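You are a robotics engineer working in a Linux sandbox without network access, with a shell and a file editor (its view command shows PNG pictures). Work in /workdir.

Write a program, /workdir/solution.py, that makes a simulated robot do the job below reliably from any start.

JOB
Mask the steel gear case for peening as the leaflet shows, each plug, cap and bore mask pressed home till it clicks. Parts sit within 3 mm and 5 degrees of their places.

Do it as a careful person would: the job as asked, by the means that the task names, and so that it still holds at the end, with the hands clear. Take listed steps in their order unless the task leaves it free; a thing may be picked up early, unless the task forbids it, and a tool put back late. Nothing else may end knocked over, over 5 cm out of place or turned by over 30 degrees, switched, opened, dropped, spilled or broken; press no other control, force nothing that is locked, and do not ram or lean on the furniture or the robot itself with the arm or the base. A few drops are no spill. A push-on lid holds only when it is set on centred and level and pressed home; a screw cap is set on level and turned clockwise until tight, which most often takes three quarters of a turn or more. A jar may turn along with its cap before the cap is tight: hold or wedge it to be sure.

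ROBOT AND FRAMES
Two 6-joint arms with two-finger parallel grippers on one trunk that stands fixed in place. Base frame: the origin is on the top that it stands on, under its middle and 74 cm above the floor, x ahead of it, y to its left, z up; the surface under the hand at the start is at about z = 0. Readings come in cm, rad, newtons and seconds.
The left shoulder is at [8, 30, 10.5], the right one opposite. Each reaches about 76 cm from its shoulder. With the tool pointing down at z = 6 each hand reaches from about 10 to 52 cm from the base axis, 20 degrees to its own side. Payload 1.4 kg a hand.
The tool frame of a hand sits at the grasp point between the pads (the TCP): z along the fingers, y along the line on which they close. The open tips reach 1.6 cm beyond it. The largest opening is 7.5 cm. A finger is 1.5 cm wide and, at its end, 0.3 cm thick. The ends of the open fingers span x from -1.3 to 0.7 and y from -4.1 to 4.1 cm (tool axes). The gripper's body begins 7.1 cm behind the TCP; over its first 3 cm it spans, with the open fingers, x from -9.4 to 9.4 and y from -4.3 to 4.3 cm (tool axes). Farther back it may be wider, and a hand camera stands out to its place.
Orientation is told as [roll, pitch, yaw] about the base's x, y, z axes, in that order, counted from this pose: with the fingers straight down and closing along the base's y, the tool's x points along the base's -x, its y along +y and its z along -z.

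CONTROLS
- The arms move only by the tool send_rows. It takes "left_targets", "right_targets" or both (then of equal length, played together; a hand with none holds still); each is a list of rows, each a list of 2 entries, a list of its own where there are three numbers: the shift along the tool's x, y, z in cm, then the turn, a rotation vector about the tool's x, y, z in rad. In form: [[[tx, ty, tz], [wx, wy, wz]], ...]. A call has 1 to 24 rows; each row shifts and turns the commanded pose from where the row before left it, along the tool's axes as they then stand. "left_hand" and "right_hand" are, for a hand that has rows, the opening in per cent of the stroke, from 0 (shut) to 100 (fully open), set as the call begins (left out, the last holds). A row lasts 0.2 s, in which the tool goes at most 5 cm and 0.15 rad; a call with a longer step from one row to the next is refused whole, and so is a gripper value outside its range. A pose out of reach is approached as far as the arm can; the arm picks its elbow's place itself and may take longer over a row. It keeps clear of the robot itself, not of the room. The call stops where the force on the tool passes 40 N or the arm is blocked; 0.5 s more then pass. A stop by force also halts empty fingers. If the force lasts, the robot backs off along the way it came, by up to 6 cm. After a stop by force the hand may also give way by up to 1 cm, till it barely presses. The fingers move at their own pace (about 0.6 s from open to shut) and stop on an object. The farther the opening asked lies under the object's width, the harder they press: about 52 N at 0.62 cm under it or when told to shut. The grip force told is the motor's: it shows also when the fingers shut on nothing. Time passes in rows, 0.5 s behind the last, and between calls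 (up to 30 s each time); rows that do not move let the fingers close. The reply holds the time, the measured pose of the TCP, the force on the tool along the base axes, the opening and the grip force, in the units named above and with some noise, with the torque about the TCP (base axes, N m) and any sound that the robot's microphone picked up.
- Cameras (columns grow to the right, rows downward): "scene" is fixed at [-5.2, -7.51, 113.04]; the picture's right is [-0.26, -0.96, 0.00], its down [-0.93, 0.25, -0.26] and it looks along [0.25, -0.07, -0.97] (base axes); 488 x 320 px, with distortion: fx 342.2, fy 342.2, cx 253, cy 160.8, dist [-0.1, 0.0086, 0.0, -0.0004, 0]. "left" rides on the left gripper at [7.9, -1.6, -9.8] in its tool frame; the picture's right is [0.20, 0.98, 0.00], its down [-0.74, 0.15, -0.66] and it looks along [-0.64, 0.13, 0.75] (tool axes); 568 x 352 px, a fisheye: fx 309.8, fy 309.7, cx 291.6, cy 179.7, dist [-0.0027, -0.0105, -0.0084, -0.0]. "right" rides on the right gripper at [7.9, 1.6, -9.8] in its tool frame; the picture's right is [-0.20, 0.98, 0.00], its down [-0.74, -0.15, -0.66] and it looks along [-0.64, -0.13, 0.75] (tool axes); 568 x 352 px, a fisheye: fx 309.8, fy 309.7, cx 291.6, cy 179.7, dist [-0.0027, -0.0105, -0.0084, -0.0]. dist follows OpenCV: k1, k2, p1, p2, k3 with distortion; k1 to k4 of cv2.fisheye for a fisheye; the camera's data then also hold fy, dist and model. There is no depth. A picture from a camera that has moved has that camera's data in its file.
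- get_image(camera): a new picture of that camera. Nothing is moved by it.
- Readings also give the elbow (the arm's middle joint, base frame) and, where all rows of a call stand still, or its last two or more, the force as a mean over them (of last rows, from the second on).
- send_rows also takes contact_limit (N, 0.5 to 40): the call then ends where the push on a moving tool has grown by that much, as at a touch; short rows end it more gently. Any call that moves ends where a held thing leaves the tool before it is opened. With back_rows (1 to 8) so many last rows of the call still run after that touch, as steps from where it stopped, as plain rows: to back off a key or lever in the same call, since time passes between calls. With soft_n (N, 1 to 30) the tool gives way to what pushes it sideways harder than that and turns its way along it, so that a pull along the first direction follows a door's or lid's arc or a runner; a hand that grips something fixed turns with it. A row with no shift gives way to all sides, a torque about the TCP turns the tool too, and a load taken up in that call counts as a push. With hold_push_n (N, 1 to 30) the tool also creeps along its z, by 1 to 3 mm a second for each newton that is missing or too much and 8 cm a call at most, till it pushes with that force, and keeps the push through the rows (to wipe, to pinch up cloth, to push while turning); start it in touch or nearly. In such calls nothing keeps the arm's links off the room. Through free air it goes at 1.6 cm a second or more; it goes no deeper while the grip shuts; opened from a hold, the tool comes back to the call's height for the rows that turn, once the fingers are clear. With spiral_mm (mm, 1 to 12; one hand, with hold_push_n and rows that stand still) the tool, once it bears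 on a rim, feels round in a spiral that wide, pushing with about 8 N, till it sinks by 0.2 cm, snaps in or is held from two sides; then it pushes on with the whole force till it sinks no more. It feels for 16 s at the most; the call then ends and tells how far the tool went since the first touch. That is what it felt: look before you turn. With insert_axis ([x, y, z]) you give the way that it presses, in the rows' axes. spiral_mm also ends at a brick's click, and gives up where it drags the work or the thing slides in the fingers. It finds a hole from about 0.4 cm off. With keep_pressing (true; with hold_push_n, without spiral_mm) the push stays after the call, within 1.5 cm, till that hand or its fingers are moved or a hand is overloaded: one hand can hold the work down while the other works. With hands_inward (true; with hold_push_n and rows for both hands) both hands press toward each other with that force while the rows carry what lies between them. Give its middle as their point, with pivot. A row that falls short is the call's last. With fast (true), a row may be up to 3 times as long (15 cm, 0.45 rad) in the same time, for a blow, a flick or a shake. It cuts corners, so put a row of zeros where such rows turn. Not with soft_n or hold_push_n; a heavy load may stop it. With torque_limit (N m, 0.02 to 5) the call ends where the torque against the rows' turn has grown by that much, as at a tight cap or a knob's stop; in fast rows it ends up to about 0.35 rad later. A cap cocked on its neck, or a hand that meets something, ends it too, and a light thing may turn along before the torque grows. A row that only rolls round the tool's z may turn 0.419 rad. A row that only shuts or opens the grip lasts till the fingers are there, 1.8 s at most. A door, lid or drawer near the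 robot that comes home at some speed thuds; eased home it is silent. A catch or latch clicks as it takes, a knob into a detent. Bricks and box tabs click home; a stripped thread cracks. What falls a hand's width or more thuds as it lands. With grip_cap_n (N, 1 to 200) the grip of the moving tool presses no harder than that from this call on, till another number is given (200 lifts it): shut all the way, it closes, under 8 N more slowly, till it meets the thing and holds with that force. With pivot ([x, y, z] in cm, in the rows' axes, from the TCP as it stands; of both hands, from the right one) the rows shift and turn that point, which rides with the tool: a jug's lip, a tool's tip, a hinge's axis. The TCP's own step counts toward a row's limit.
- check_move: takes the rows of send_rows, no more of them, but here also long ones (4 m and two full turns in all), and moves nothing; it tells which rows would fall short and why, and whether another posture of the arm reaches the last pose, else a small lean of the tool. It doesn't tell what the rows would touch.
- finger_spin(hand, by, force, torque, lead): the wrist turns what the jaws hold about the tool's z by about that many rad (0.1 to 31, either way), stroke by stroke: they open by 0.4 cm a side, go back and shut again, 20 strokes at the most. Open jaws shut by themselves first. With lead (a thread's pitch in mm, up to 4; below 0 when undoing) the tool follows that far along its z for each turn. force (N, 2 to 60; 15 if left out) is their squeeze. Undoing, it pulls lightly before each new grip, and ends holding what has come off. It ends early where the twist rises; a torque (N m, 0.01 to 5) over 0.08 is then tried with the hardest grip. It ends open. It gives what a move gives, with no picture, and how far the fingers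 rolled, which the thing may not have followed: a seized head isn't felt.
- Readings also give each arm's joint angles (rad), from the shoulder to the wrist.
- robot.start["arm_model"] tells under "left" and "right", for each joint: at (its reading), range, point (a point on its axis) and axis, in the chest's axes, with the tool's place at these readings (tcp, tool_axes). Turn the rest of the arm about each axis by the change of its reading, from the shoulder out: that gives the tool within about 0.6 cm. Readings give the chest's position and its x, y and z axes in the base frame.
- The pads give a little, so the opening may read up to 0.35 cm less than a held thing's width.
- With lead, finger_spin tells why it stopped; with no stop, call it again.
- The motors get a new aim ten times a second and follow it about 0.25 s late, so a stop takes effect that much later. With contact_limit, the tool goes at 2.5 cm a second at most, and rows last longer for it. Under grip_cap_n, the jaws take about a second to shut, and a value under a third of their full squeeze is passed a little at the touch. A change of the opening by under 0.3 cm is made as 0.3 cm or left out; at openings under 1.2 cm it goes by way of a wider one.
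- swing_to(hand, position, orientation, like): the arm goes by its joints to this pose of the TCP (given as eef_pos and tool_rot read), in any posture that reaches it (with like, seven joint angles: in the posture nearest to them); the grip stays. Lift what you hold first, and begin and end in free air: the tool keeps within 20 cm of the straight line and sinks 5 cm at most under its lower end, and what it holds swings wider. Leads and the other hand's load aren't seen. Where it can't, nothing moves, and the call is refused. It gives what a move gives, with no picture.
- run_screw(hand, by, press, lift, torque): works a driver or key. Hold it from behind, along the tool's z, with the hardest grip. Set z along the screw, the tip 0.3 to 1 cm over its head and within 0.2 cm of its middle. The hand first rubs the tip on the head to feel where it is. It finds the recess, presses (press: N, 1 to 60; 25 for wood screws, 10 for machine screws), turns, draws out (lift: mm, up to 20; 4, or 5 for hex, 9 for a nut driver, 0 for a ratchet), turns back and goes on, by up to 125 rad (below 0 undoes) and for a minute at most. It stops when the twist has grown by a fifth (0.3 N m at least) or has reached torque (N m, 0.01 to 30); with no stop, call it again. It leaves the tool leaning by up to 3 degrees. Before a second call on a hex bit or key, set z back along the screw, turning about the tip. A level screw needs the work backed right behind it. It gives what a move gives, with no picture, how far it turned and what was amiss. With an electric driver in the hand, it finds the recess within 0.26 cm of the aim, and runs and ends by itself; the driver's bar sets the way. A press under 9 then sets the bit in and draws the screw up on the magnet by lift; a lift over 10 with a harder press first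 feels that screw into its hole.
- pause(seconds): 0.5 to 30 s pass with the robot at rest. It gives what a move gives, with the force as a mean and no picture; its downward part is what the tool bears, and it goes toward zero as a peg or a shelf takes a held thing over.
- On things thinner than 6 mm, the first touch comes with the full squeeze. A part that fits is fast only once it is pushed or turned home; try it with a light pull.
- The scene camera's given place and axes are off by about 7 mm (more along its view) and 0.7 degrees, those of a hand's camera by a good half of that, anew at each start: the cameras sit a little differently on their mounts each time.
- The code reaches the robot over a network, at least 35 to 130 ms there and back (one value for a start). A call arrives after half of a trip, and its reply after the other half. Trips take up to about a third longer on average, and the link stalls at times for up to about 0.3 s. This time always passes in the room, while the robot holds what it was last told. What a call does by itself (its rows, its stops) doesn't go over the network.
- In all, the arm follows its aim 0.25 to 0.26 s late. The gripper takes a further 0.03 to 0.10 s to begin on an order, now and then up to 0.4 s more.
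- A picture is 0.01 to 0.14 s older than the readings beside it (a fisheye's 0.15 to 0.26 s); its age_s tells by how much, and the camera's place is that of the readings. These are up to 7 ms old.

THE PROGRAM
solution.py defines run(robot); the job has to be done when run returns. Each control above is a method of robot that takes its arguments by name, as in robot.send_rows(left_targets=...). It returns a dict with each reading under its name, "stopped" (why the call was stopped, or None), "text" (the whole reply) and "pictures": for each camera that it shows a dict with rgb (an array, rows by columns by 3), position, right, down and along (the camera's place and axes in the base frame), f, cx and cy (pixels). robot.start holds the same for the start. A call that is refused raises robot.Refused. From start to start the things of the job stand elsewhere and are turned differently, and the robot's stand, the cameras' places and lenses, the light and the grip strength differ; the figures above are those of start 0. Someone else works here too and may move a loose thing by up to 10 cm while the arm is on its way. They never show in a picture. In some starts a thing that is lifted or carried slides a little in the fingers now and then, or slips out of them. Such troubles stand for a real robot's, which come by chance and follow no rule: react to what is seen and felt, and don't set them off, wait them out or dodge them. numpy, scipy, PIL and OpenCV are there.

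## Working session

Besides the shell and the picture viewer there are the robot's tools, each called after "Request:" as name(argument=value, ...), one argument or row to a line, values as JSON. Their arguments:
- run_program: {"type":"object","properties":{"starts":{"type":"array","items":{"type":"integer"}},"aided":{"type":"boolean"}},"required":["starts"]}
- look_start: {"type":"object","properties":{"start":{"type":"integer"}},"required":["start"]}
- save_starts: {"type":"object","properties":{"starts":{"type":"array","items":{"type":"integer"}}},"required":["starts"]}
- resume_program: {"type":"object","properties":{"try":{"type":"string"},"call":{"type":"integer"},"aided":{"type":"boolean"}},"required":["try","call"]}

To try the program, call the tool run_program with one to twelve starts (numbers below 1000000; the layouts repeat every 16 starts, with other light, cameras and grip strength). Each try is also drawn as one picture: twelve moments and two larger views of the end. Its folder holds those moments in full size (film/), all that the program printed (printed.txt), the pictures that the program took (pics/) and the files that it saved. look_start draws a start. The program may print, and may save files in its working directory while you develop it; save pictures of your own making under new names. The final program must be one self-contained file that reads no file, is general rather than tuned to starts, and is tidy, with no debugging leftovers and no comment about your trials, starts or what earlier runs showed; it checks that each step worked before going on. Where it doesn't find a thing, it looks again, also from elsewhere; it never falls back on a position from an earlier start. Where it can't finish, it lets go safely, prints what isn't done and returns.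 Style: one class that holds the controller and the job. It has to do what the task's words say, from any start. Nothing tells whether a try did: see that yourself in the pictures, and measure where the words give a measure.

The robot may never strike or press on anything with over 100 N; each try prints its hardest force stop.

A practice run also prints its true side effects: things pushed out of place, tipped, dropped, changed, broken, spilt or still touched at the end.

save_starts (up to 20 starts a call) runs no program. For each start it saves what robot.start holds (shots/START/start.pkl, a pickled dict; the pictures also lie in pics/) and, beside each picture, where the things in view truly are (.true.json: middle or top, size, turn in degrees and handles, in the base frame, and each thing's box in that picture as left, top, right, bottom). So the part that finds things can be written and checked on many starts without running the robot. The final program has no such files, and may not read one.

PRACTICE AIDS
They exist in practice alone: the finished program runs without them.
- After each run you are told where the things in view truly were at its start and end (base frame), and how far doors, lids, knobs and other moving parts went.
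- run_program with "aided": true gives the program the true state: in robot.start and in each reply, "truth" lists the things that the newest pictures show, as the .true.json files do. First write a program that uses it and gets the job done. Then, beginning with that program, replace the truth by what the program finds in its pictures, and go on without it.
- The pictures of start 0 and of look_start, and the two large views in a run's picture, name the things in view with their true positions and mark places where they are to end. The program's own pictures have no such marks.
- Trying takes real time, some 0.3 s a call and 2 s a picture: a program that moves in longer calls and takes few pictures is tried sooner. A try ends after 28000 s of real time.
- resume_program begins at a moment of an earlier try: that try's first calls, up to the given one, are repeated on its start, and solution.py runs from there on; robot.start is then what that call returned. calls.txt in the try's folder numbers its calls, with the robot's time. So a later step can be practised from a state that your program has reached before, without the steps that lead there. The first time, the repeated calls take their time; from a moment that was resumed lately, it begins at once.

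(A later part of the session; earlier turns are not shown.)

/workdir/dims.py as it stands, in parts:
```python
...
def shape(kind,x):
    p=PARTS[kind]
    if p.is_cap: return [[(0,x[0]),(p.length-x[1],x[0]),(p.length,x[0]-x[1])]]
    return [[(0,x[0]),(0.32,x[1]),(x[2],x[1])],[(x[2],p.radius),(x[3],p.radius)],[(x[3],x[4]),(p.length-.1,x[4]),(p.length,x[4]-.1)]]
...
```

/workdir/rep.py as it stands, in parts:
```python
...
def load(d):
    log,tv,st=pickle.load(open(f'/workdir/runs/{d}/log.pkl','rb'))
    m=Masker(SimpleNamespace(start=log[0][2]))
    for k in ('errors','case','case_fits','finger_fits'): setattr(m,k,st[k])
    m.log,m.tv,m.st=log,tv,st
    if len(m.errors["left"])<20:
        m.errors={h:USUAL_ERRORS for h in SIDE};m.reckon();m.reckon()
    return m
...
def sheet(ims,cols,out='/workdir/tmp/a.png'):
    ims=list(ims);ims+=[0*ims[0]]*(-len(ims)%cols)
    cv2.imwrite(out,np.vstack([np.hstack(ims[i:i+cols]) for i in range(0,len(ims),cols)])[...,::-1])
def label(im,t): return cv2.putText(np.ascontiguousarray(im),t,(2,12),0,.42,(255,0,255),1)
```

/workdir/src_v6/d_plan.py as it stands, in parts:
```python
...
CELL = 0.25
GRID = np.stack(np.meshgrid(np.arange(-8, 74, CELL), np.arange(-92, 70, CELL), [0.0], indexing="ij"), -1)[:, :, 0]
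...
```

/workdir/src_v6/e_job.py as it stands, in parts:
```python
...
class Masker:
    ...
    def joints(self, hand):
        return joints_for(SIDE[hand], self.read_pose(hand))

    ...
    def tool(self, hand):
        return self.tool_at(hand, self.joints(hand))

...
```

View /workdir/runs/019_start47/film.png

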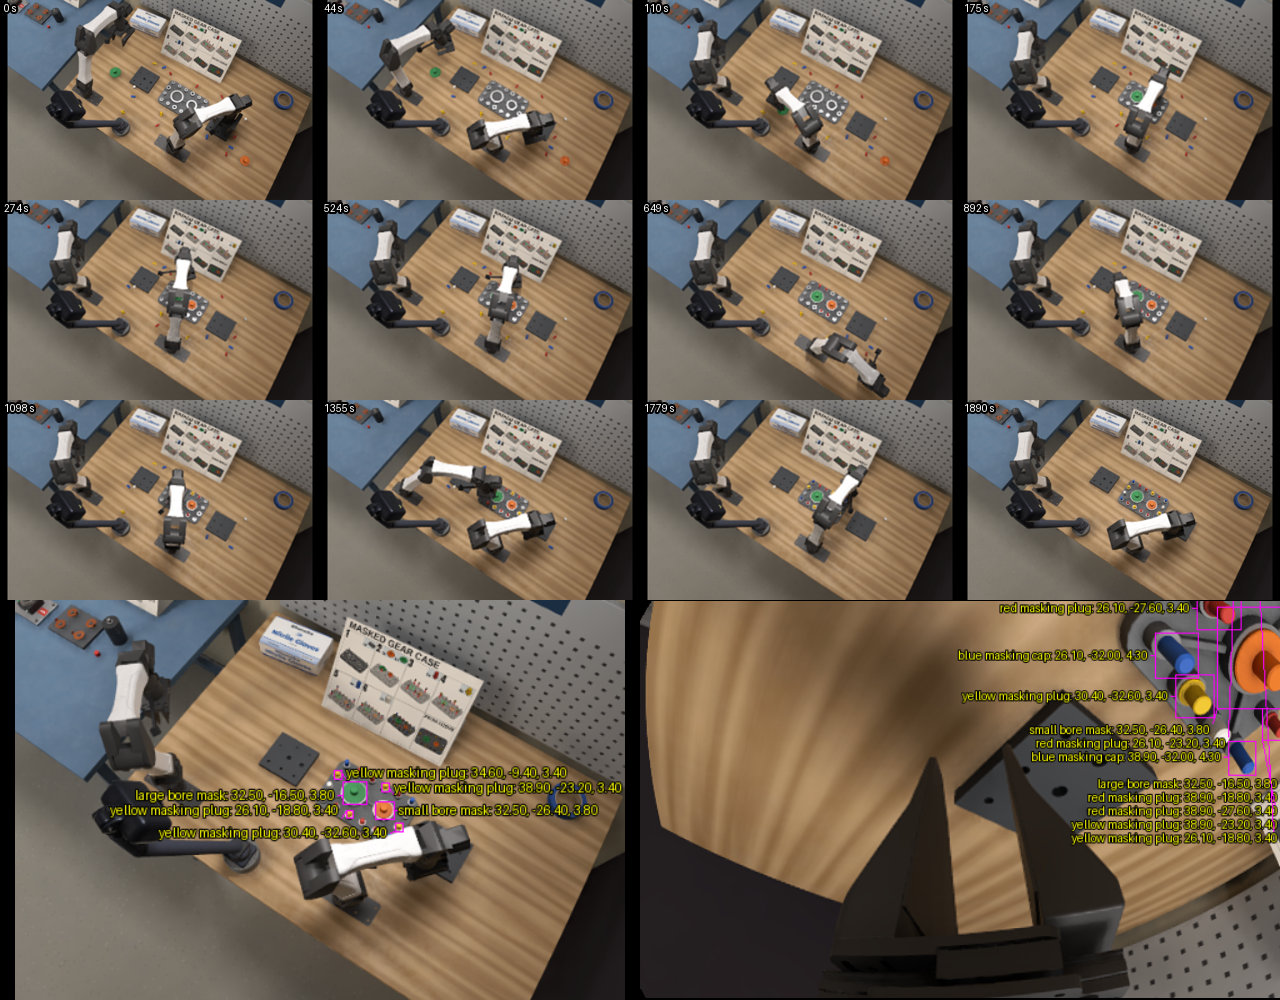

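```bash
cd /workdir && f(){ sed -n $2p runs/019_start$1/notes.txt | grep -v 'trim\|   case\|lower\|back_off\|fetch' | cut -c1-220; echo; }; grep '^case' runs/019_start47/notes.txt | cut -c1-800; f 47 742,750; f 47 808,828; f 49 752,775;  f 49 280,308; cat > t54.py <<'E'
from rep import *
m=load('019_start47')
for i in range(1270,1290):
    n,k,r=m.log[i]
    if n in('send_rows','swing_to') and not isinstance(r,str):
        m.now=r;print(i,n,k.get('hand'),np.round(k.get('position',0),1),r['stopped'] and 'STOP',m.tool('left')[:3,3],m.tool('left')[:3,2],m.tool('left')[:3,0],m.joints('left'),r['left_ft_force'])
    else: print(i,n,str(r)[:60] if isinstance(r,str) else '')
E
python3 t54.py
```

```text
case [ 32.93 -20.53   0.  ] [('blue', [19.0, 6.0], 0.97), ('blue', [25.0, -57.0], 0.99), ('blue', [23.0, -43.0], 1.0), ('blue', [45.0, 2.0], 0.96), ('blue', [61.0, 25.0], 0.32), ('green', [26.0, 24.0], 0.97), ('orange', [22.0, -67.0], 0.93), ('red', [44.0, -4.0], 0.98), ('red', [46.0, -22.0], 1.0), ('red', [48.0, -38.0], 0.99), ('red', [31.0, -56.0], 0.98), ('red', [20.0, -57.0], 0.98), ('red', [13.0, -16.0], 0.99), ('white', [24.0, 9.0], 0.91), ('white', [43.0, -56.0], 0.97), ('white', [9.0, -25.0], 0.12), ('white', [9.0, 47.0], 0.46), ('white', [1.0, 51.0], 0.28), ('yellow', [44.0, 8.0], 0.97), ('yellow', [8.0, 5.0], 0.91), ('yellow', [19.0, -14.0], 1.0), ('yellow', [16.0, -34.0], 1.0)]
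   dipped True [ 0.03 -0.   -1.78] F [2.3, 1.0, 1.4] 1.27
   reply 1166 send_rows None ['heard: snap']
   pressed True calls 2 [ 0.03  0.06 -2.06] F [3.36, 1.75, 10.4] [2.7, 3.0, 13.0] 1.2
   track 1171 blue 0.15 share 0.98 hits 60 sq 1.00 moved [ 0.01  0.08 -0.14] turn 1 mid [39.13 -9.36  4.16] tilt 1
   seated True 2 14
[1171 t=1550 real=2214] examine ('blue', array([19.17,  5.72,  0.68]))
!! no blue cap where one seemed to be

   reply 1266 send_rows None ['heard: snap']
   pressed True calls 2 [ 0.04 -0.02 -2.06] F [0.26, -0.2, 12.61] [-1.5, -0.1, 16.4] 1.18
   track 1271 blue 0.15 share 1.00 hits 60 sq 1.00 moved [ 0.09  0.05 -0.05] turn 1 mid [ 26.76 -31.59   4.25] tilt 1
   seated True 3 15
[1271 t=1678 real=2421] examine ('blue', array([60.53, 24.75,  0.68]))
   reply 1276 swing_to stopped (left hand): the force on the tool passed its limit at 40 N (the readings are from after the stop); the commanded pose is now the measured one ['stopped (left hand): the force on the tool p
!! the left arm did not get through: stopped (left hand): the force on the tool passed its limit at 40 N (the readings are from after the stop); the commanded pose is now the measured one
[1276 t=1683 real=2427] examine ('blue', array([60.53, 24.75,  0.68]))
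   track 1280 blue 0.15 share 0.09 hits 5 sq 1.00 moved [0.14 0.25 0.14] turn 1 mid [65.79 27.7   0.82] tilt 89
   track 1280 blue 0.15 share 0.08 hits 5 sq 1.00 moved [-0.26 -0.03 -0.12] turn 5 mid [64.62 26.96  2.16] tilt 93
   track 1280 blue 0.15 share 0.33 hits 18 sq 1.00 moved [-0.45  0.04 -0.21] turn 4 mid [64.86 27.31  1.16] tilt 52
   track 1280 blue 0.15 share 0.31 hits 17 sq 1.00 moved [-0.45 -0.05 -0.2 ] turn 5 mid [64.93 27.14  1.08] tilt 132
!! no blue cap where one seemed to be
[1284 t=1690 real=2436] examine ('blue', array([22.68, 11.81,  0.68]))
   track 1288 blue 0.15 share 0.94 hits 60 sq 1.00 moved [0.02 0.   0.08] turn 6 mid [22.8  11.8   0.76] tilt 86
   track 1288 blue 0.15 share 0.89 hits 55 sq 1.00 moved [ 0.01  0.   -0.09] turn 4 mid [22.83 11.69  1.2 ] tilt 127

   evidence 4.2 axis [ 0.18 -0.98  0.05]
   track 1041 blue 0.1 share 1.00 hits 71 sq 1.00 moved [-0.    0.01 -0.02] turn 0 mid [27.87 28.11  0.66] tilt 90
   plan left pass 2.26 z [ 0.  0. -1.] asks 2 foot [-0.27  0.    0.94] axis [ 1.  0. -0.]
   settle 0 [-0.03 -0.02 -0.03]
   shut left 0.95 12.0 [-0.26  0.    0.97]
[1047 t=1211 real=1789] pass_on left
!! the blue cap slipped out of the left hand
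[1049 t=1213 real=1792] examine ('blue', array([ 34.47, -50.2 ,   0.68]))
   reply 1051 swing_to stopped (left hand): the held thing left the tool; the commanded pose is now the measured one ['stopped (left hand): the held thing left the tool; the commanded pose is now the measured one']
!! the left arm did not get through: stopped (left hand): the held thing left the tool; the commanded pose is now the measured one
[1051 t=1214 real=1793] examine ('blue', array([39.06, 28.24,  0.68]))
   track 1055 blue 0.15 share 0.92 hits 58 sq 1.00 moved [-0.01  0.02  0.02] turn 4 mid [38.88 28.17  0.7 ] tilt 89
   track 1055 blue 0.15 share 0.93 hits 57 sq 1.00 moved [ 0.    0.   -0.11] turn 8 mid [38.82 28.19  1.18] tilt 124
   track 1055 blue 0.15 share 0.89 hits 54 sq 1.00 moved [ 0.   -0.   -0.08] turn 7 mid [38.91 28.23  1.29] tilt 54
   track 1055 blue 0.15 share 0.39 hits 18 sq 1.00 moved [ 0.16 -0.01 -0.04] turn 12 mid [39.12 28.28  1.26] tilt 168
   evidence -1.6 axis [0.96 0.27 0.03]
   track 1055 blue 0.1 share 1.00 hits 63 sq 1.00 moved [-0.01 -0.    0.03] turn 1 mid [38.87 28.17  0.71] tilt 91
[1055 t=1216 real=1798] pick ('blue', array([38.87, 28.17,  0.71]))
   plan left pass 2.26 z [ 0.  0. -1.] asks 2 foot [-0.27 -0.    0.92] axis [ 1.   -0.    0.01]
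   track 1061 blue 0.15 share 1.00 hits 71 sq 1.00 moved [0.08 0.07 0.02] turn 3 mid [38.95 28.24  0.73] tilt 87

   track 456 red 0.1 share 0.98 hits 64 sq 1.00 moved [-0.   -0.01 -0.01] turn 0 mid [17.41 -4.52  0.76] tilt 97
   plan left pass 2.5 z [-0.07 -0.11 -0.99] asks 2 foot [-0.08  0.    0.9 ] axis [1. 0. 0.]
   settle 0 [-0.03  0.1  -0.02]
   shut left 0.5 14.4 [-0.04  0.    0.73]
[462 t=525 real=743] pass_on left
   track 466 red 0.03 share 0.27 hits 20 sq 0.95 moved [-0.36 -0.19 -0.03] turn 1 mid [34.06 10.48  6.85] tilt 57
   track 466 red 0.15 share 0.27 hits 20 sq 0.95 moved [-0.36 -0.18  0.  ] turn 2 mid [34.06 10.48  6.87] tilt 57
   track 466 red 0.15 share 0.29 hits 21 sq 0.95 moved [-0.29  0.06 -0.02] turn 1 mid [34.11 10.48  6.53] tilt 57
   track 466 red 0.15 share 0.17 hits 12 sq 0.95 moved [-0.22  0.22  0.03] turn 0 mid [34.17 10.39  6.28] tilt 57
   track 466 red 0.15 share 0.31 hits 23 sq 0.95 moved [-0.37 -0.17  0.03] turn 3 mid [34.05 10.49  6.9 ] tilt 56
   track 466 red 0.15 share 0.41 hits 28 sq 0.95 moved [-0.41  0.19 -0.05] turn 24 mid [33.91 10.47  6.57] tilt 51
   track 466 red 0.15 share 0.58 hits 39 sq 0.95 moved [-0.7 -0.6  0.1] turn 3 mid [33.88 10.49  7.11] tilt 39
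   held foot [0.56 0.3  1.14] axis [ 0.94  0.03 -0.33]
   track 472 red 0.25 share 0.30 hits 15 sq 0.95 moved [ 0.14 -0.1  -0.02] turn 0 mid [33.99 10.38  7.09] tilt 39
!! the right camera does not make out the red plug in the other hand
[474 t=538 real=767] pass_on left
   track 479 red 0.03 share 0.64 hits 45 sq 0.95 moved [ 0.03 -0.02  0.  ] turn 2 mid [28.66  4.45  7.68] tilt 36
   track 479 red 0.15 share 0.58 hits 41 sq 0.95 moved [ 0.06 -0.01  0.13] turn 2 mid [28.69  4.46  7.8 ] tilt 36
   track 479 red 0.15 share 0.62 hits 43 sq 0.95 moved [0.1  0.17 0.16] turn 2 mid [28.61  4.44  7.51] tilt 36
   track 479 red 0.15 share 0.49 hits 32 sq 0.95 moved [0.11 0.34 0.13] turn 1 mid [28.52  4.4   7.15] tilt 36
   track 479 red 0.15 share 0.66 hits 47 sq 0.95 moved [0.07 0.   0.09] turn 4 mid [28.7   4.47  7.76] tilt 39
   track 479 red 0.15 share 0.57 hits 40 sq 0.95 moved [0.22 0.41 0.11] turn 11 mid [28.62  4.47  7.39] tilt 43
   track 479 red 0.15 share 0.43 hits 29 sq 0.95 moved [-0.16 -0.49 -0.09] turn 10 mid [28.75  4.46  7.82] tilt 28
   held foot [0.56 0.22 1.13] axis [ 0.94  0.06 -0.33]
   track 484 red 0.25 share 0.44 hits 22 sq 0.95 moved [ 0.17  0.03 -0.04] turn 0 mid [28.87  4.48  7.64] tilt 37
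!! the right camera does not make out the red plug in the other hand
[486 t=550 real=791] put_down left

1270 pause 
1271 get_image 
1272 check_move 
1273 swing_to right [ 26.1 -31.7  12.8] None [17.72 40.34 12.6 ] [ 0.08  0.04 -1.  ] [-0.79 -0.61 -0.09] [ 0.7  -0.35  2.1   1.3  -0.    0.  ] [1.1, 0.7, 0.0]
1274 swing_to right [ 18.2 -40.3  12.5] None [17.72 40.33 12.6 ] [ 0.08  0.04 -1.  ] [-0.79 -0.61 -0.09] [ 0.7  -0.35  2.1   1.3  -0.    0.  ] [0.7, 0.2, -0.1]
1275 swing_to left [58.5 27.1 16.7] None [57.55 27.7  16.84] [ 0.47 -0.21 -0.86] [-0.08 -0.98  0.2 ] [ 0.11  0.58  1.07  1.01 -0.27 -1.53] [-0.1, 0.5, 1.3]
1276 swing_to left [58.7 27.1  6.7] STOP [58.17 27.87  7.75] [ 0.31 -0.24 -0.92] [-0.04 -0.97  0.24] [ 0.12  0.77  1.06  1.01 -0.28 -1.53] [1.2, -0.3, -1.0]
1277 check_move 
1278 swing_to left [58.7 27.1  6.7] None [58.11 27.73  7.48] [ 0.3  -0.24 -0.92] [-0.04 -0.97  0.24] [ 0.11  0.78  1.06  1.01 -0.28 -1.53] [-0.6, 0.0, 1.0]
1279 pause 
1280 get_image 
1281 swing_to left [58.3 27.1 17.4] None [57.71 27.68 17.55] [ 0.48 -0.22 -0.85] [-0.09 -0.98  0.2 ] [ 0.11  0.58  1.05  1.01 -0.27 -1.53] [-8.5, -1.5, -3.0]
1282 swing_to left [18.2 40.3 12.5] None [17.76 40.33 12.78] [ 0.08  0.05 -1.  ] [-0.78 -0.61 -0.09] [ 0.7  -0.35  2.1   1.3  -0.   -0.  ] [1.9, 0.0, 1.9]
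1283 pause 
1284 get_image 
1285 check_move 
1286 swing_to left [26.  14.7  6. ] None [25.85 15.19  6.28] [-0.36 -0.31 -0.88] [-0.68 -0.56  0.47] [-0.26  0.27  1.96  1.21 -0.39 -0.92] [-2.0, 0.6, 0.7]
1287 pause 
1288 get_image 
1289 check_move 
```

```bash
cd /workdir && cat > t55.py <<'E'
from rep import *
import glob
ims=[]
for d in ['019_start47','018_start36','018_start37','018_start39','018_start41','019_start49','019_start46','019_start34','019_start57','019_start38']:
    im=cv2.imread(f'runs/{d}/map.png')
    im=cv2.applyColorMap(np.uint8(np.sqrt(im[...,0]/255.)*255),cv2.COLORMAP_VIRIDIS)[...,::-1].copy()
    for x in (50,60):
        r=int(GRID.shape[0]-1-(x+8)/CELL);cv2.line(im,(0,r),(im.shape[1],r),(255,0,0),1)
    ims.append(label(im[:260],d))
sheet(ims,2)
E
python3 t55.py
```

```text
(no output)
```

View /workdir/tmp/a.png

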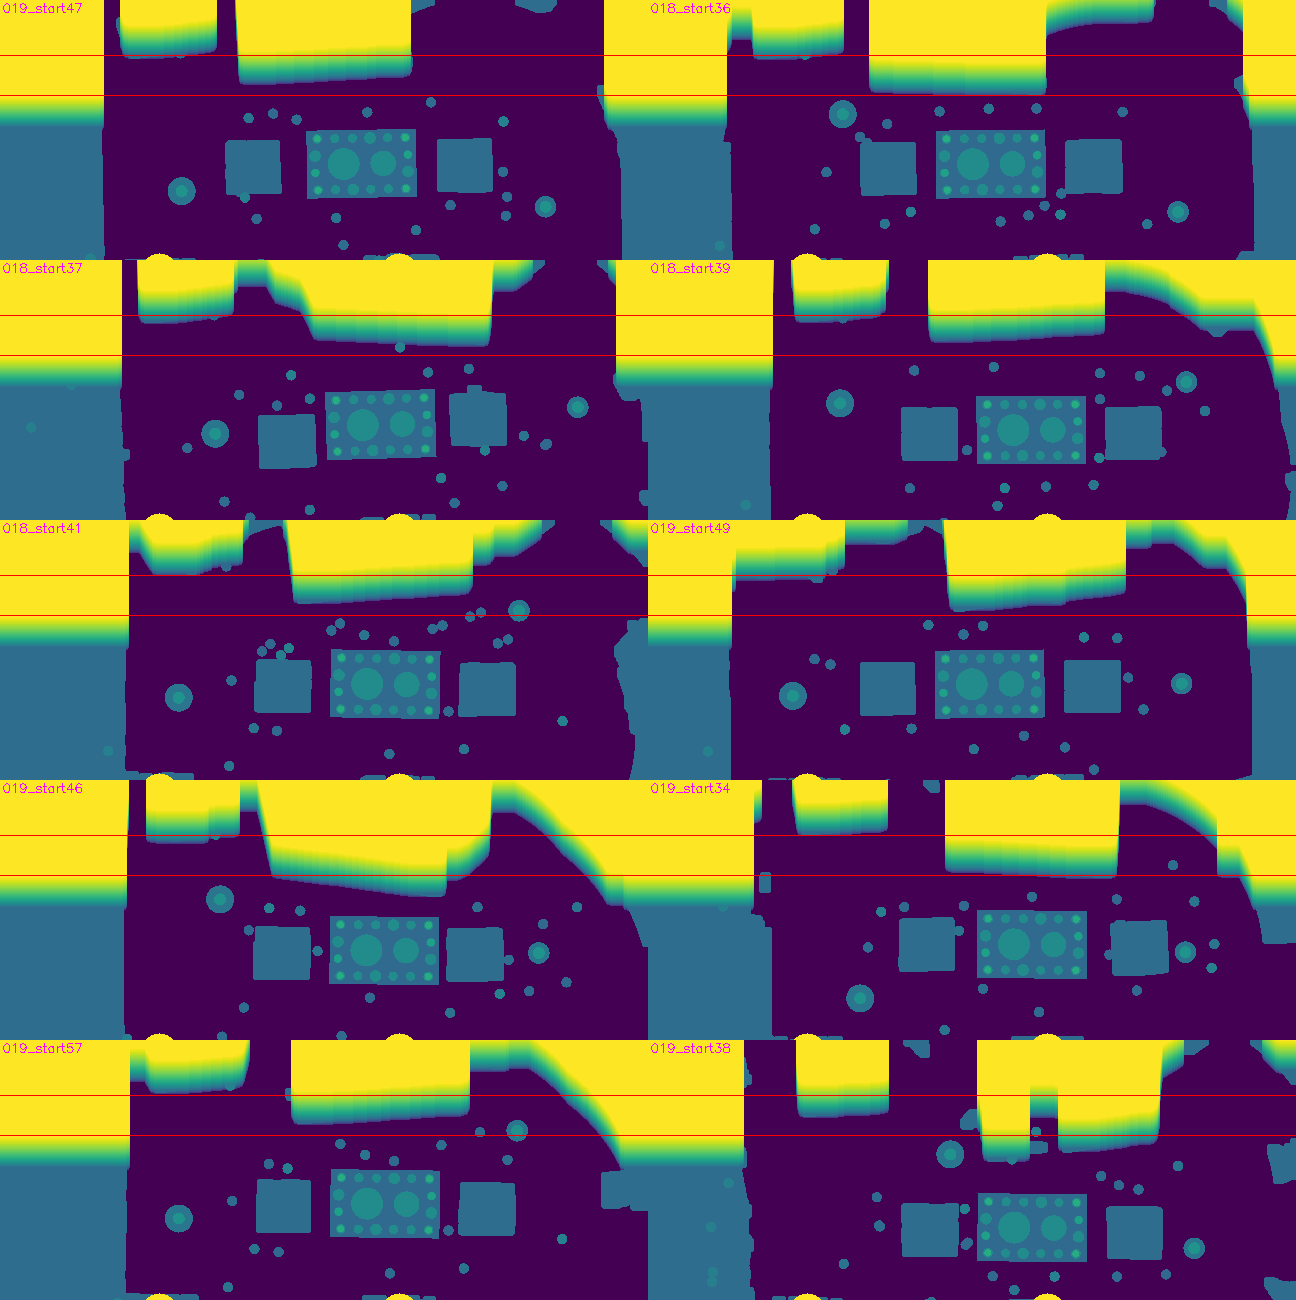

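```bash
cd /workdir && wc -l src/*.py && cat src/a_geom.py src/b_things.py && cat build.sh mk.sh
```

```text
   164 src/a_geom.py
   111 src/b_things.py
   384 src/c_vision.py
   150 src/d_plan.py
  1171 src/e_job.py
  1980 total
"""Masks the steel gear case for peening, in the order of the leaflet.

Lengths are in cm, angles in rad. A pose is a 4 x 4 matrix. A part's own frame has its
origin in the middle of the end that goes in first, and its z axis toward its head.
"""
from itertools import product
from types import SimpleNamespace

import cv2
import numpy as np
from scipy.ndimage import map_coordinates
from scipy.optimize import least_squares
from scipy.spatial import cKDTree
from scipy.spatial.transform import Rotation

# ---------------------------------------------------------------- the robot

SIDE = {"left": 1, "right": -1}
OTHER = {"left": "right", "right": "left"}
DOWN = np.diag([-1.0, 1.0, -1.0])
UP = np.array([0.0, 0.0, 1.0])
STROKE, PAD_GIVE = 7.5, 0.11
JOINT_LOW = np.array([-2.4, -1.53, 0.5, -1.53, -1.53, -2.05])
JOINT_HIGH = np.array([2.4, 2.05, 3.0, 1.53, 1.53, 2.05])
JOINT_FRICTION = np.array([4.0, 9.0, 6.0, 3.5, 4.5, 4.0]) / 1000
# The fingers in the tool's frame: z of the tips, x of the straight edge and of the middle of the tips.
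TIP, EDGE, MIDDLE = 1.5, 0.68, 0.12
# Along a finger: z, the x of its slanting edge, its thickness.
FINGER = np.array([[-7.1, -9.4, 2.0], [-5.2, -9.4, 2.0], [-4.3, -7.1, 2.0], [-3.0, -5.0, 1.5],
                   [-1.2, -2.9, 0.76], [0.0, -1.8, 0.55], [TIP, -0.42, 0.27]])
# The outline of a finger as its hand's camera sees it: x, way out from the pad, z.
FINGER_OUTLINE = np.array([[-3.93, 0.173, -2.311], [-1.797, 0.019, 0.0], [-0.406, 0.003, 1.5], [0.632, 0.007, 1.492],
                           [0.683, 0.268, 1.518], [0.678, 0.755, -1.217], [0.68, 2.003, -4.209]])


def turn(vector):
    return Rotation.from_rotvec(vector).as_matrix()


def unit(vector):
    vector = np.asarray(vector, float)
    return vector / (np.linalg.norm(vector, axis=-1, keepdims=True) + 1e-12)


def pose(position=(0, 0, 0), axes=np.eye(3)):
    position, axes = np.asarray(position, float), np.asarray(axes, float)
    result = np.zeros(np.broadcast_shapes(position.shape[:-1], axes.shape[:-2]) + (4, 4))
    result[..., :3, :3], result[..., :3, 3], result[..., 3, 3] = axes, position, 1
    return result


def axes_from(z, x):
    """Right-handed axes with this z and with x as near as can be to the one given."""
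    z = unit(z)
    y = unit(np.cross(z, x))
    return np.stack(np.broadcast_arrays(np.cross(y, z), y, z), -1)


def nudge(step):
    return pose(step[..., :3], turn(step[..., 3:]))


def step_between(start, end):
    """The shift and turn, in the axes of start, that lead from start to end."""
    change = np.linalg.inv(start) @ end
    return np.concatenate([change[..., :3, 3], Rotation.from_matrix(change[..., :3, :3]).as_rotvec()], -1)


def shifted(start, shift):
    return pose(shift) @ start


def adjoint(frame):
    """Takes a small shift and turn from the axes of this frame to those that it is given in."""
    axes = frame[:3, :3]
    return np.block([[axes, np.cross(frame[:3, 3], axes.T).T], [np.zeros((3, 3)), axes]])


def carry(frame, points):
    return np.asarray(points, float) @ np.swapaxes(frame[..., :3, :3], -1, -2) + frame[..., None, :3, 3]


def arm_shape(side, joints):
    """The tool's pose, and the places of shoulder, elbow and wrist, at these joint angles."""
    swing, shoulder, elbow, pitch, sway, roll = np.moveaxis(joints, -1, 0)
    zero = np.zeros_like(swing)
    out = np.stack([np.cos(swing), np.sin(swing), zero], -1)
    across = np.stack([-np.sin(swing), np.cos(swing), zero], -1)

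    def link(angle):
        return out * np.sin(angle)[..., None] + UP * np.cos(angle)[..., None]

    total = shoulder + elbow + pitch
    at_shoulder = np.array([6.0, 30.0 * side, 10.49]) + 2 * out
    at_elbow = at_shoulder + 26.4 * link(shoulder)
    at_wrist = at_elbow + 25.224 * link(shoulder + elbow - 0.2402)
    z = link(total) * np.cos(sway)[..., None] + across * np.sin(sway)[..., None]
    plain = link(total + np.pi / 2)
    x = plain * np.cos(roll)[..., None] + np.cross(z, plain) * np.sin(roll)[..., None]
    tcp = at_wrist + 7.4 * link(total) + 16.63 * z + 4.4 * x
    return pose(tcp, np.stack([x, np.cross(z, x), z], -1)), at_shoulder, at_elbow, at_wrist


def joints_for(side, tool):
    """The joint angles for a tool pose; out of reach, those of the arm as it stretches toward it."""
    x, z = tool[..., :3, 0], tool[..., :3, 2]
    hub = tool[..., :3, 3] - 16.63 * z - 4.4 * x - [6.0, 30.0 * side, 10.49]
    swing = np.arctan2(hub[..., 1], hub[..., 0])
    cos, sin = np.cos(swing), np.sin(swing)
    lean = np.arctan2(z[..., 0] * cos + z[..., 1] * sin, -z[..., 2])
    out = np.hypot(hub[..., 0], hub[..., 1]) - 2 - 7.4 * np.sin(lean)
    high = hub[..., 2] + 7.4 * np.cos(lean)
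    fold = (out ** 2 + high ** 2 - 26.4 ** 2 - 25.224 ** 2) / (2 * 26.4 * 25.224)
    bend = np.arccos(np.clip(fold, -1, 0.98))
    shoulder = np.arctan2(out, high) - np.arctan2(25.224 * np.sin(bend), 26.4 + 25.224 * np.cos(bend))
    elbow = bend + 0.2402
    sway = np.arcsin(np.clip(z[..., 1] * cos - z[..., 0] * sin, -1, 1))
    plain = -np.stack([np.cos(lean) * cos, np.cos(lean) * sin, np.sin(lean)], -1)
    roll = np.arctan2((np.cross(plain, x) * z).sum(-1), (plain * x).sum(-1))
    return np.stack([swing, shoulder, elbow, np.pi - lean - shoulder - elbow, sway, roll], -1)


def joint_error(side, joints, errors):
    """By how much the joints truly stand beyond their readings: offsets, and sag under the hand's weight."""
    tool, shoulder, elbow, wrist = arm_shape(side, joints)
    weight = tool[..., :3, 3] - 8 * tool[..., :3, 2] - 4 * tool[..., :3, 0]
    out = np.stack([np.cos(joints[..., 0]), np.sin(joints[..., 0]), 0 * joints[..., 0]], -1)
    levers = [((weight - joint) * out).sum(-1) for joint in (shoulder, elbow, wrist)]
    levers.append(-8.6 * np.sin(joints[..., 4]))
    result = errors[..., :6] + 0 * joints
    result[..., 1:5] += errors[..., 6:10] * np.stack(levers, -1) / 30
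    return result


def arm_foot(side, errors):
    """What takes a pose of the arm as it is drawn to the true one, as its foot is a little shifted and tilted."""
    foot = pose([6.0, 30.0 * side, 0.0])
    return foot @ nudge(np.r_[0, errors[16:], 0]) @ np.linalg.inv(foot)


def finger_points(gap):
    """Points over the two fingers in the tool's frame, one array for each finger."""
    points = []
    for z in (TIP, 0.8, 0.0, -1.2, -2.2, -3.2, -4.3, -5.2):
        back, thickness = (np.interp(z, FINGER[:, 0], FINGER[:, k]) for k in (1, 2))
        for x in np.linspace(back, EDGE, 3 + int((EDGE - back) / 2.5)):
            points += [[x, gap / 2, z], [x, gap / 2 + np.interp(x, [back, EDGE], [min(thickness, 0.9), thickness]), z]]
    return np.array(points), np.array(points) * [1, -1, 1]


def hand_points(gap):
    """Points over the fingers, and with some margin round the gripper's body, camera and wrist."""
    body = list(product((-10, -6, -2, 2, 6, 10.3), (-4.9, 0, 4.9), (-6.6, -11)))
    wrist = list(product((-9, 0), (-4.5, 4.5), (-15, -20))) + list(product((10.5,), (-4, 4), (-14,)))
    return np.vstack(finger_points(gap) + (body, wrist))


def in_fingers(points, gap, margin):
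    """Whether points, given in the tool's frame, lie in a finger or within the margin of one."""
    x, out, z = points[..., 0], np.abs(points[..., 1]) - gap / 2, points[..., 2]
    return ((z < TIP + margin) & (x < EDGE + margin) & (x > np.interp(z, FINGER[:, 0], FINGER[:, 1]) - margin)
            & (out > -margin) & (out < np.interp(z, FINGER[:, 0], FINGER[:, 2]) + margin))


# ---------------------------------------------------------------- the case and the parts

BOSS_TOP = 3.0
CASE_TOP = 5.7
PLATE = (8.4, 13.6, 1.5)
# By the kind of part that goes there: radius of the boss, radius and height of its hole or pin.
BOSSES = {"green": (3.89, 2.94, 3.0), "orange": (3.09, 2.14, 3.0), "red": (1.04, 0.34, 3.0),
          "yellow": (1.34, 0.64, 3.0), "blue": (1.1, 0.3, 5.0), "white": (1.0, 0.4, 4.1)}
HALF_OF_SEATS = [("blue", 6.4, 11.0), ("red", 6.4, 6.6), ("red", 6.4, 2.2), ("yellow", 6.4, -2.2),
                 ("red", 6.4, -6.6), ("blue", 6.4, -11.0), ("white", 2.1, -11.6), ("yellow", 2.1, 11.6)]
SEATS = [("green", 0.0, 4.5), ("orange", 0.0, -5.4)] + [
    (kind, sign * x, sign * y) for kind, x, y in HALF_OF_SEATS for sign in (1, -1)]
ORDER = ("green", "orange", "red", "yellow", "blue", "white")
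NAMES = {"green": "large bore mask", "orange": "small bore mask", "red": "red plug", "yellow": "yellow plug",
         "blue": "blue cap", "white": "white cap"}


def stopper(tip, shank, flange, handle, length):
    return [[(0, tip), (0.32, shank), (1.0, shank)], [(1.0, flange), (1.2, flange)],
            [(1.2, handle), (length - 0.1, handle), (length, handle - 0.1)]]


def part_type(shape, lying, give, take):
    """A kind of part, as a stack of round pieces, each given by (height, radius) along its profile.

    lying: the angle of its axis to the vertical when it lies on its side. give: how much of it the hand covers
    that passes it on. take: how much of its head the hand covers that fits it.
    """
    profile = np.vstack(shape)
    return SimpleNamespace(shape=shape, profile=profile, length=profile[-1, 0], radius=profile[:, 1].max(),
                           head=shape[-1][0][1], foot=shape[0][1][1], is_cap=len(shape) == 1,
                           lying=lying and np.radians(lying), give=give, take=take)


PARTS = {
    "green": part_type(stopper(2.8, 2.9, 3.5, 1.1, 3.4), None, None, 1.6),
    "orange": part_type(stopper(2.0, 2.1, 2.7, 1.1, 3.4), None, None, 1.6),
    "red": part_type(stopper(0.23, 0.32, 0.8, 0.6, 2.8), 97, 0.76, 1.1),
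    "yellow": part_type(stopper(0.52, 0.6, 1.1, 0.745, 2.8), 103, 0.76, 1.1),
    "blue": part_type([[(0, 0.68), (2.47, 0.68), (2.6, 0.55)]], 90, 0.95, 1.15),
    "white": part_type([[(0, 0.8), (1.64, 0.8), (1.8, 0.64)]], 90, 0.65, 0.75),
}


def along(place, height):
    """The point at this height on a part's axis."""
    return place[..., :3, 3] + place[..., :3, 2] * height


def middle(place, kind):
    return along(place, PARTS[kind].length / 2)


def underside(place, kind):
    """The z of a part's lowest point."""
    rise = place[..., 2, 2, None]
    heights, radii = PARTS[kind].profile.T
    return place[..., 2, 3] + (heights * rise - radii * np.sqrt(np.maximum(1 - rise ** 2, 0))).min(-1)


def tilted(place, kind, tilt):
    """A part's pose when it is tipped about its middle till its axis has this angle to the vertical."""
    axis = place[:3, 2]
    across = unit(np.cross(UP, axis + [1e-6, 0, 0]))
    axes = turn(across * (tilt - np.arccos(np.clip(axis[2], -1, 1)))) @ place[:3, :3]
    return pose(middle(place, kind) - axes[:, 2] * PARTS[kind].length / 2, axes)


def part_points(kind):
    return np.vstack([ring(8) * radius + UP * height for height, radius in PARTS[kind].profile])


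def seat_place(case, index):
    """The pose of a part that is home in this seat."""
    kind, x, y = SEATS[index]
    return case @ pose([x, y, BOSS_TOP if PARTS[kind].is_cap else BOSS_TOP - 1.0])


def ring(count):
    angle = np.arange(count) * 2 * np.pi / count
    return np.stack([np.cos(angle), np.sin(angle), 0 * angle], -1)


def case_edges(filled=()):
    """Points on the sharp edges of the case, with the way each edge runs, less those that parts cover."""
    points, ways = [], []
    for index, (kind, x, y) in enumerate(SEATS):
        outer, inner, top = BOSSES[kind]
        for radius, height in [(outer, BOSS_TOP)] + ([] if index in filled else [(inner, top)]):
            circle = ring(int(10 + 12 * radius))
            points.append(circle * radius + [x, y, height])
            ways.append(np.cross(UP, circle))
    for sign, axis in product((1, -1), (0, 1)):
        run = np.arange(2.4 - PLATE[1 - axis], PLATE[1 - axis] - 2.3, 0.7)
        way = np.eye(3)[1 - axis]
        points.append(run[:, None] * way + np.eye(3)[axis] * sign * PLATE[axis] + UP * PLATE[2])
        ways.append(np.tile(way, (len(run), 1)))
    return np.vstack(points), np.vstack(ways)


def finger_edges(gap):
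    """Points on the outline of both fingers in the tool's frame, running clockwise as the camera sees them."""
    points, ways = [], []
    for start, end, count in zip(FINGER_OUTLINE, FINGER_OUTLINE[1:], (12, 10, 6, 2, 12, 12)):
        share = (np.arange(count) + 0.5) / count * 0.84 + 0.08
        points.append(start + share[:, None] * (end - start) + [0, gap / 2, 0])
        ways.append(np.tile(unit(end - start), (count, 1)))
    points, ways = np.vstack(points), np.vstack(ways)
    return np.vstack([points, points * [1, -1, 1]]), np.vstack([ways, ways * [-1, 1, -1]])


#!/bin/bash
# build.sh final | dev [extra.py]
cd /workdir
cat src/a_geom.py src/b_things.py src/c_vision.py src/d_plan.py src/e_job.py > core.py
if [ "$1" = final ]; then cp core.py solution.py; else
python3 - "$2" <<'P'
import sys
t=open('dev_tail.py').read()
if sys.argv[1]: t=t.replace('#EXTRA',open(sys.argv[1]).read())
open('solution.py','w').write(open('core.py').read()+t)
P
fi
python3 -m pyflakes core.py 2>/dev/null; python3 -c "import core"
#!/bin/bash
# mk.sh slip n... : mock runs, two at a time
export OMP_NUM_THREADS=1; slip=$1; shift
printf "%s\n" "$@" | xargs -P2 -I{} sh -c "python3 mock.py {} $slip 2>&1 | cut -c1-110 | sed 's/MISS.*/MISS/' | sort | uniq -c | sort -rn | head -7 > tmp/mk{}.txt"
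for n in "$@"; do cat tmp/mk$n.txt; echo; done
```

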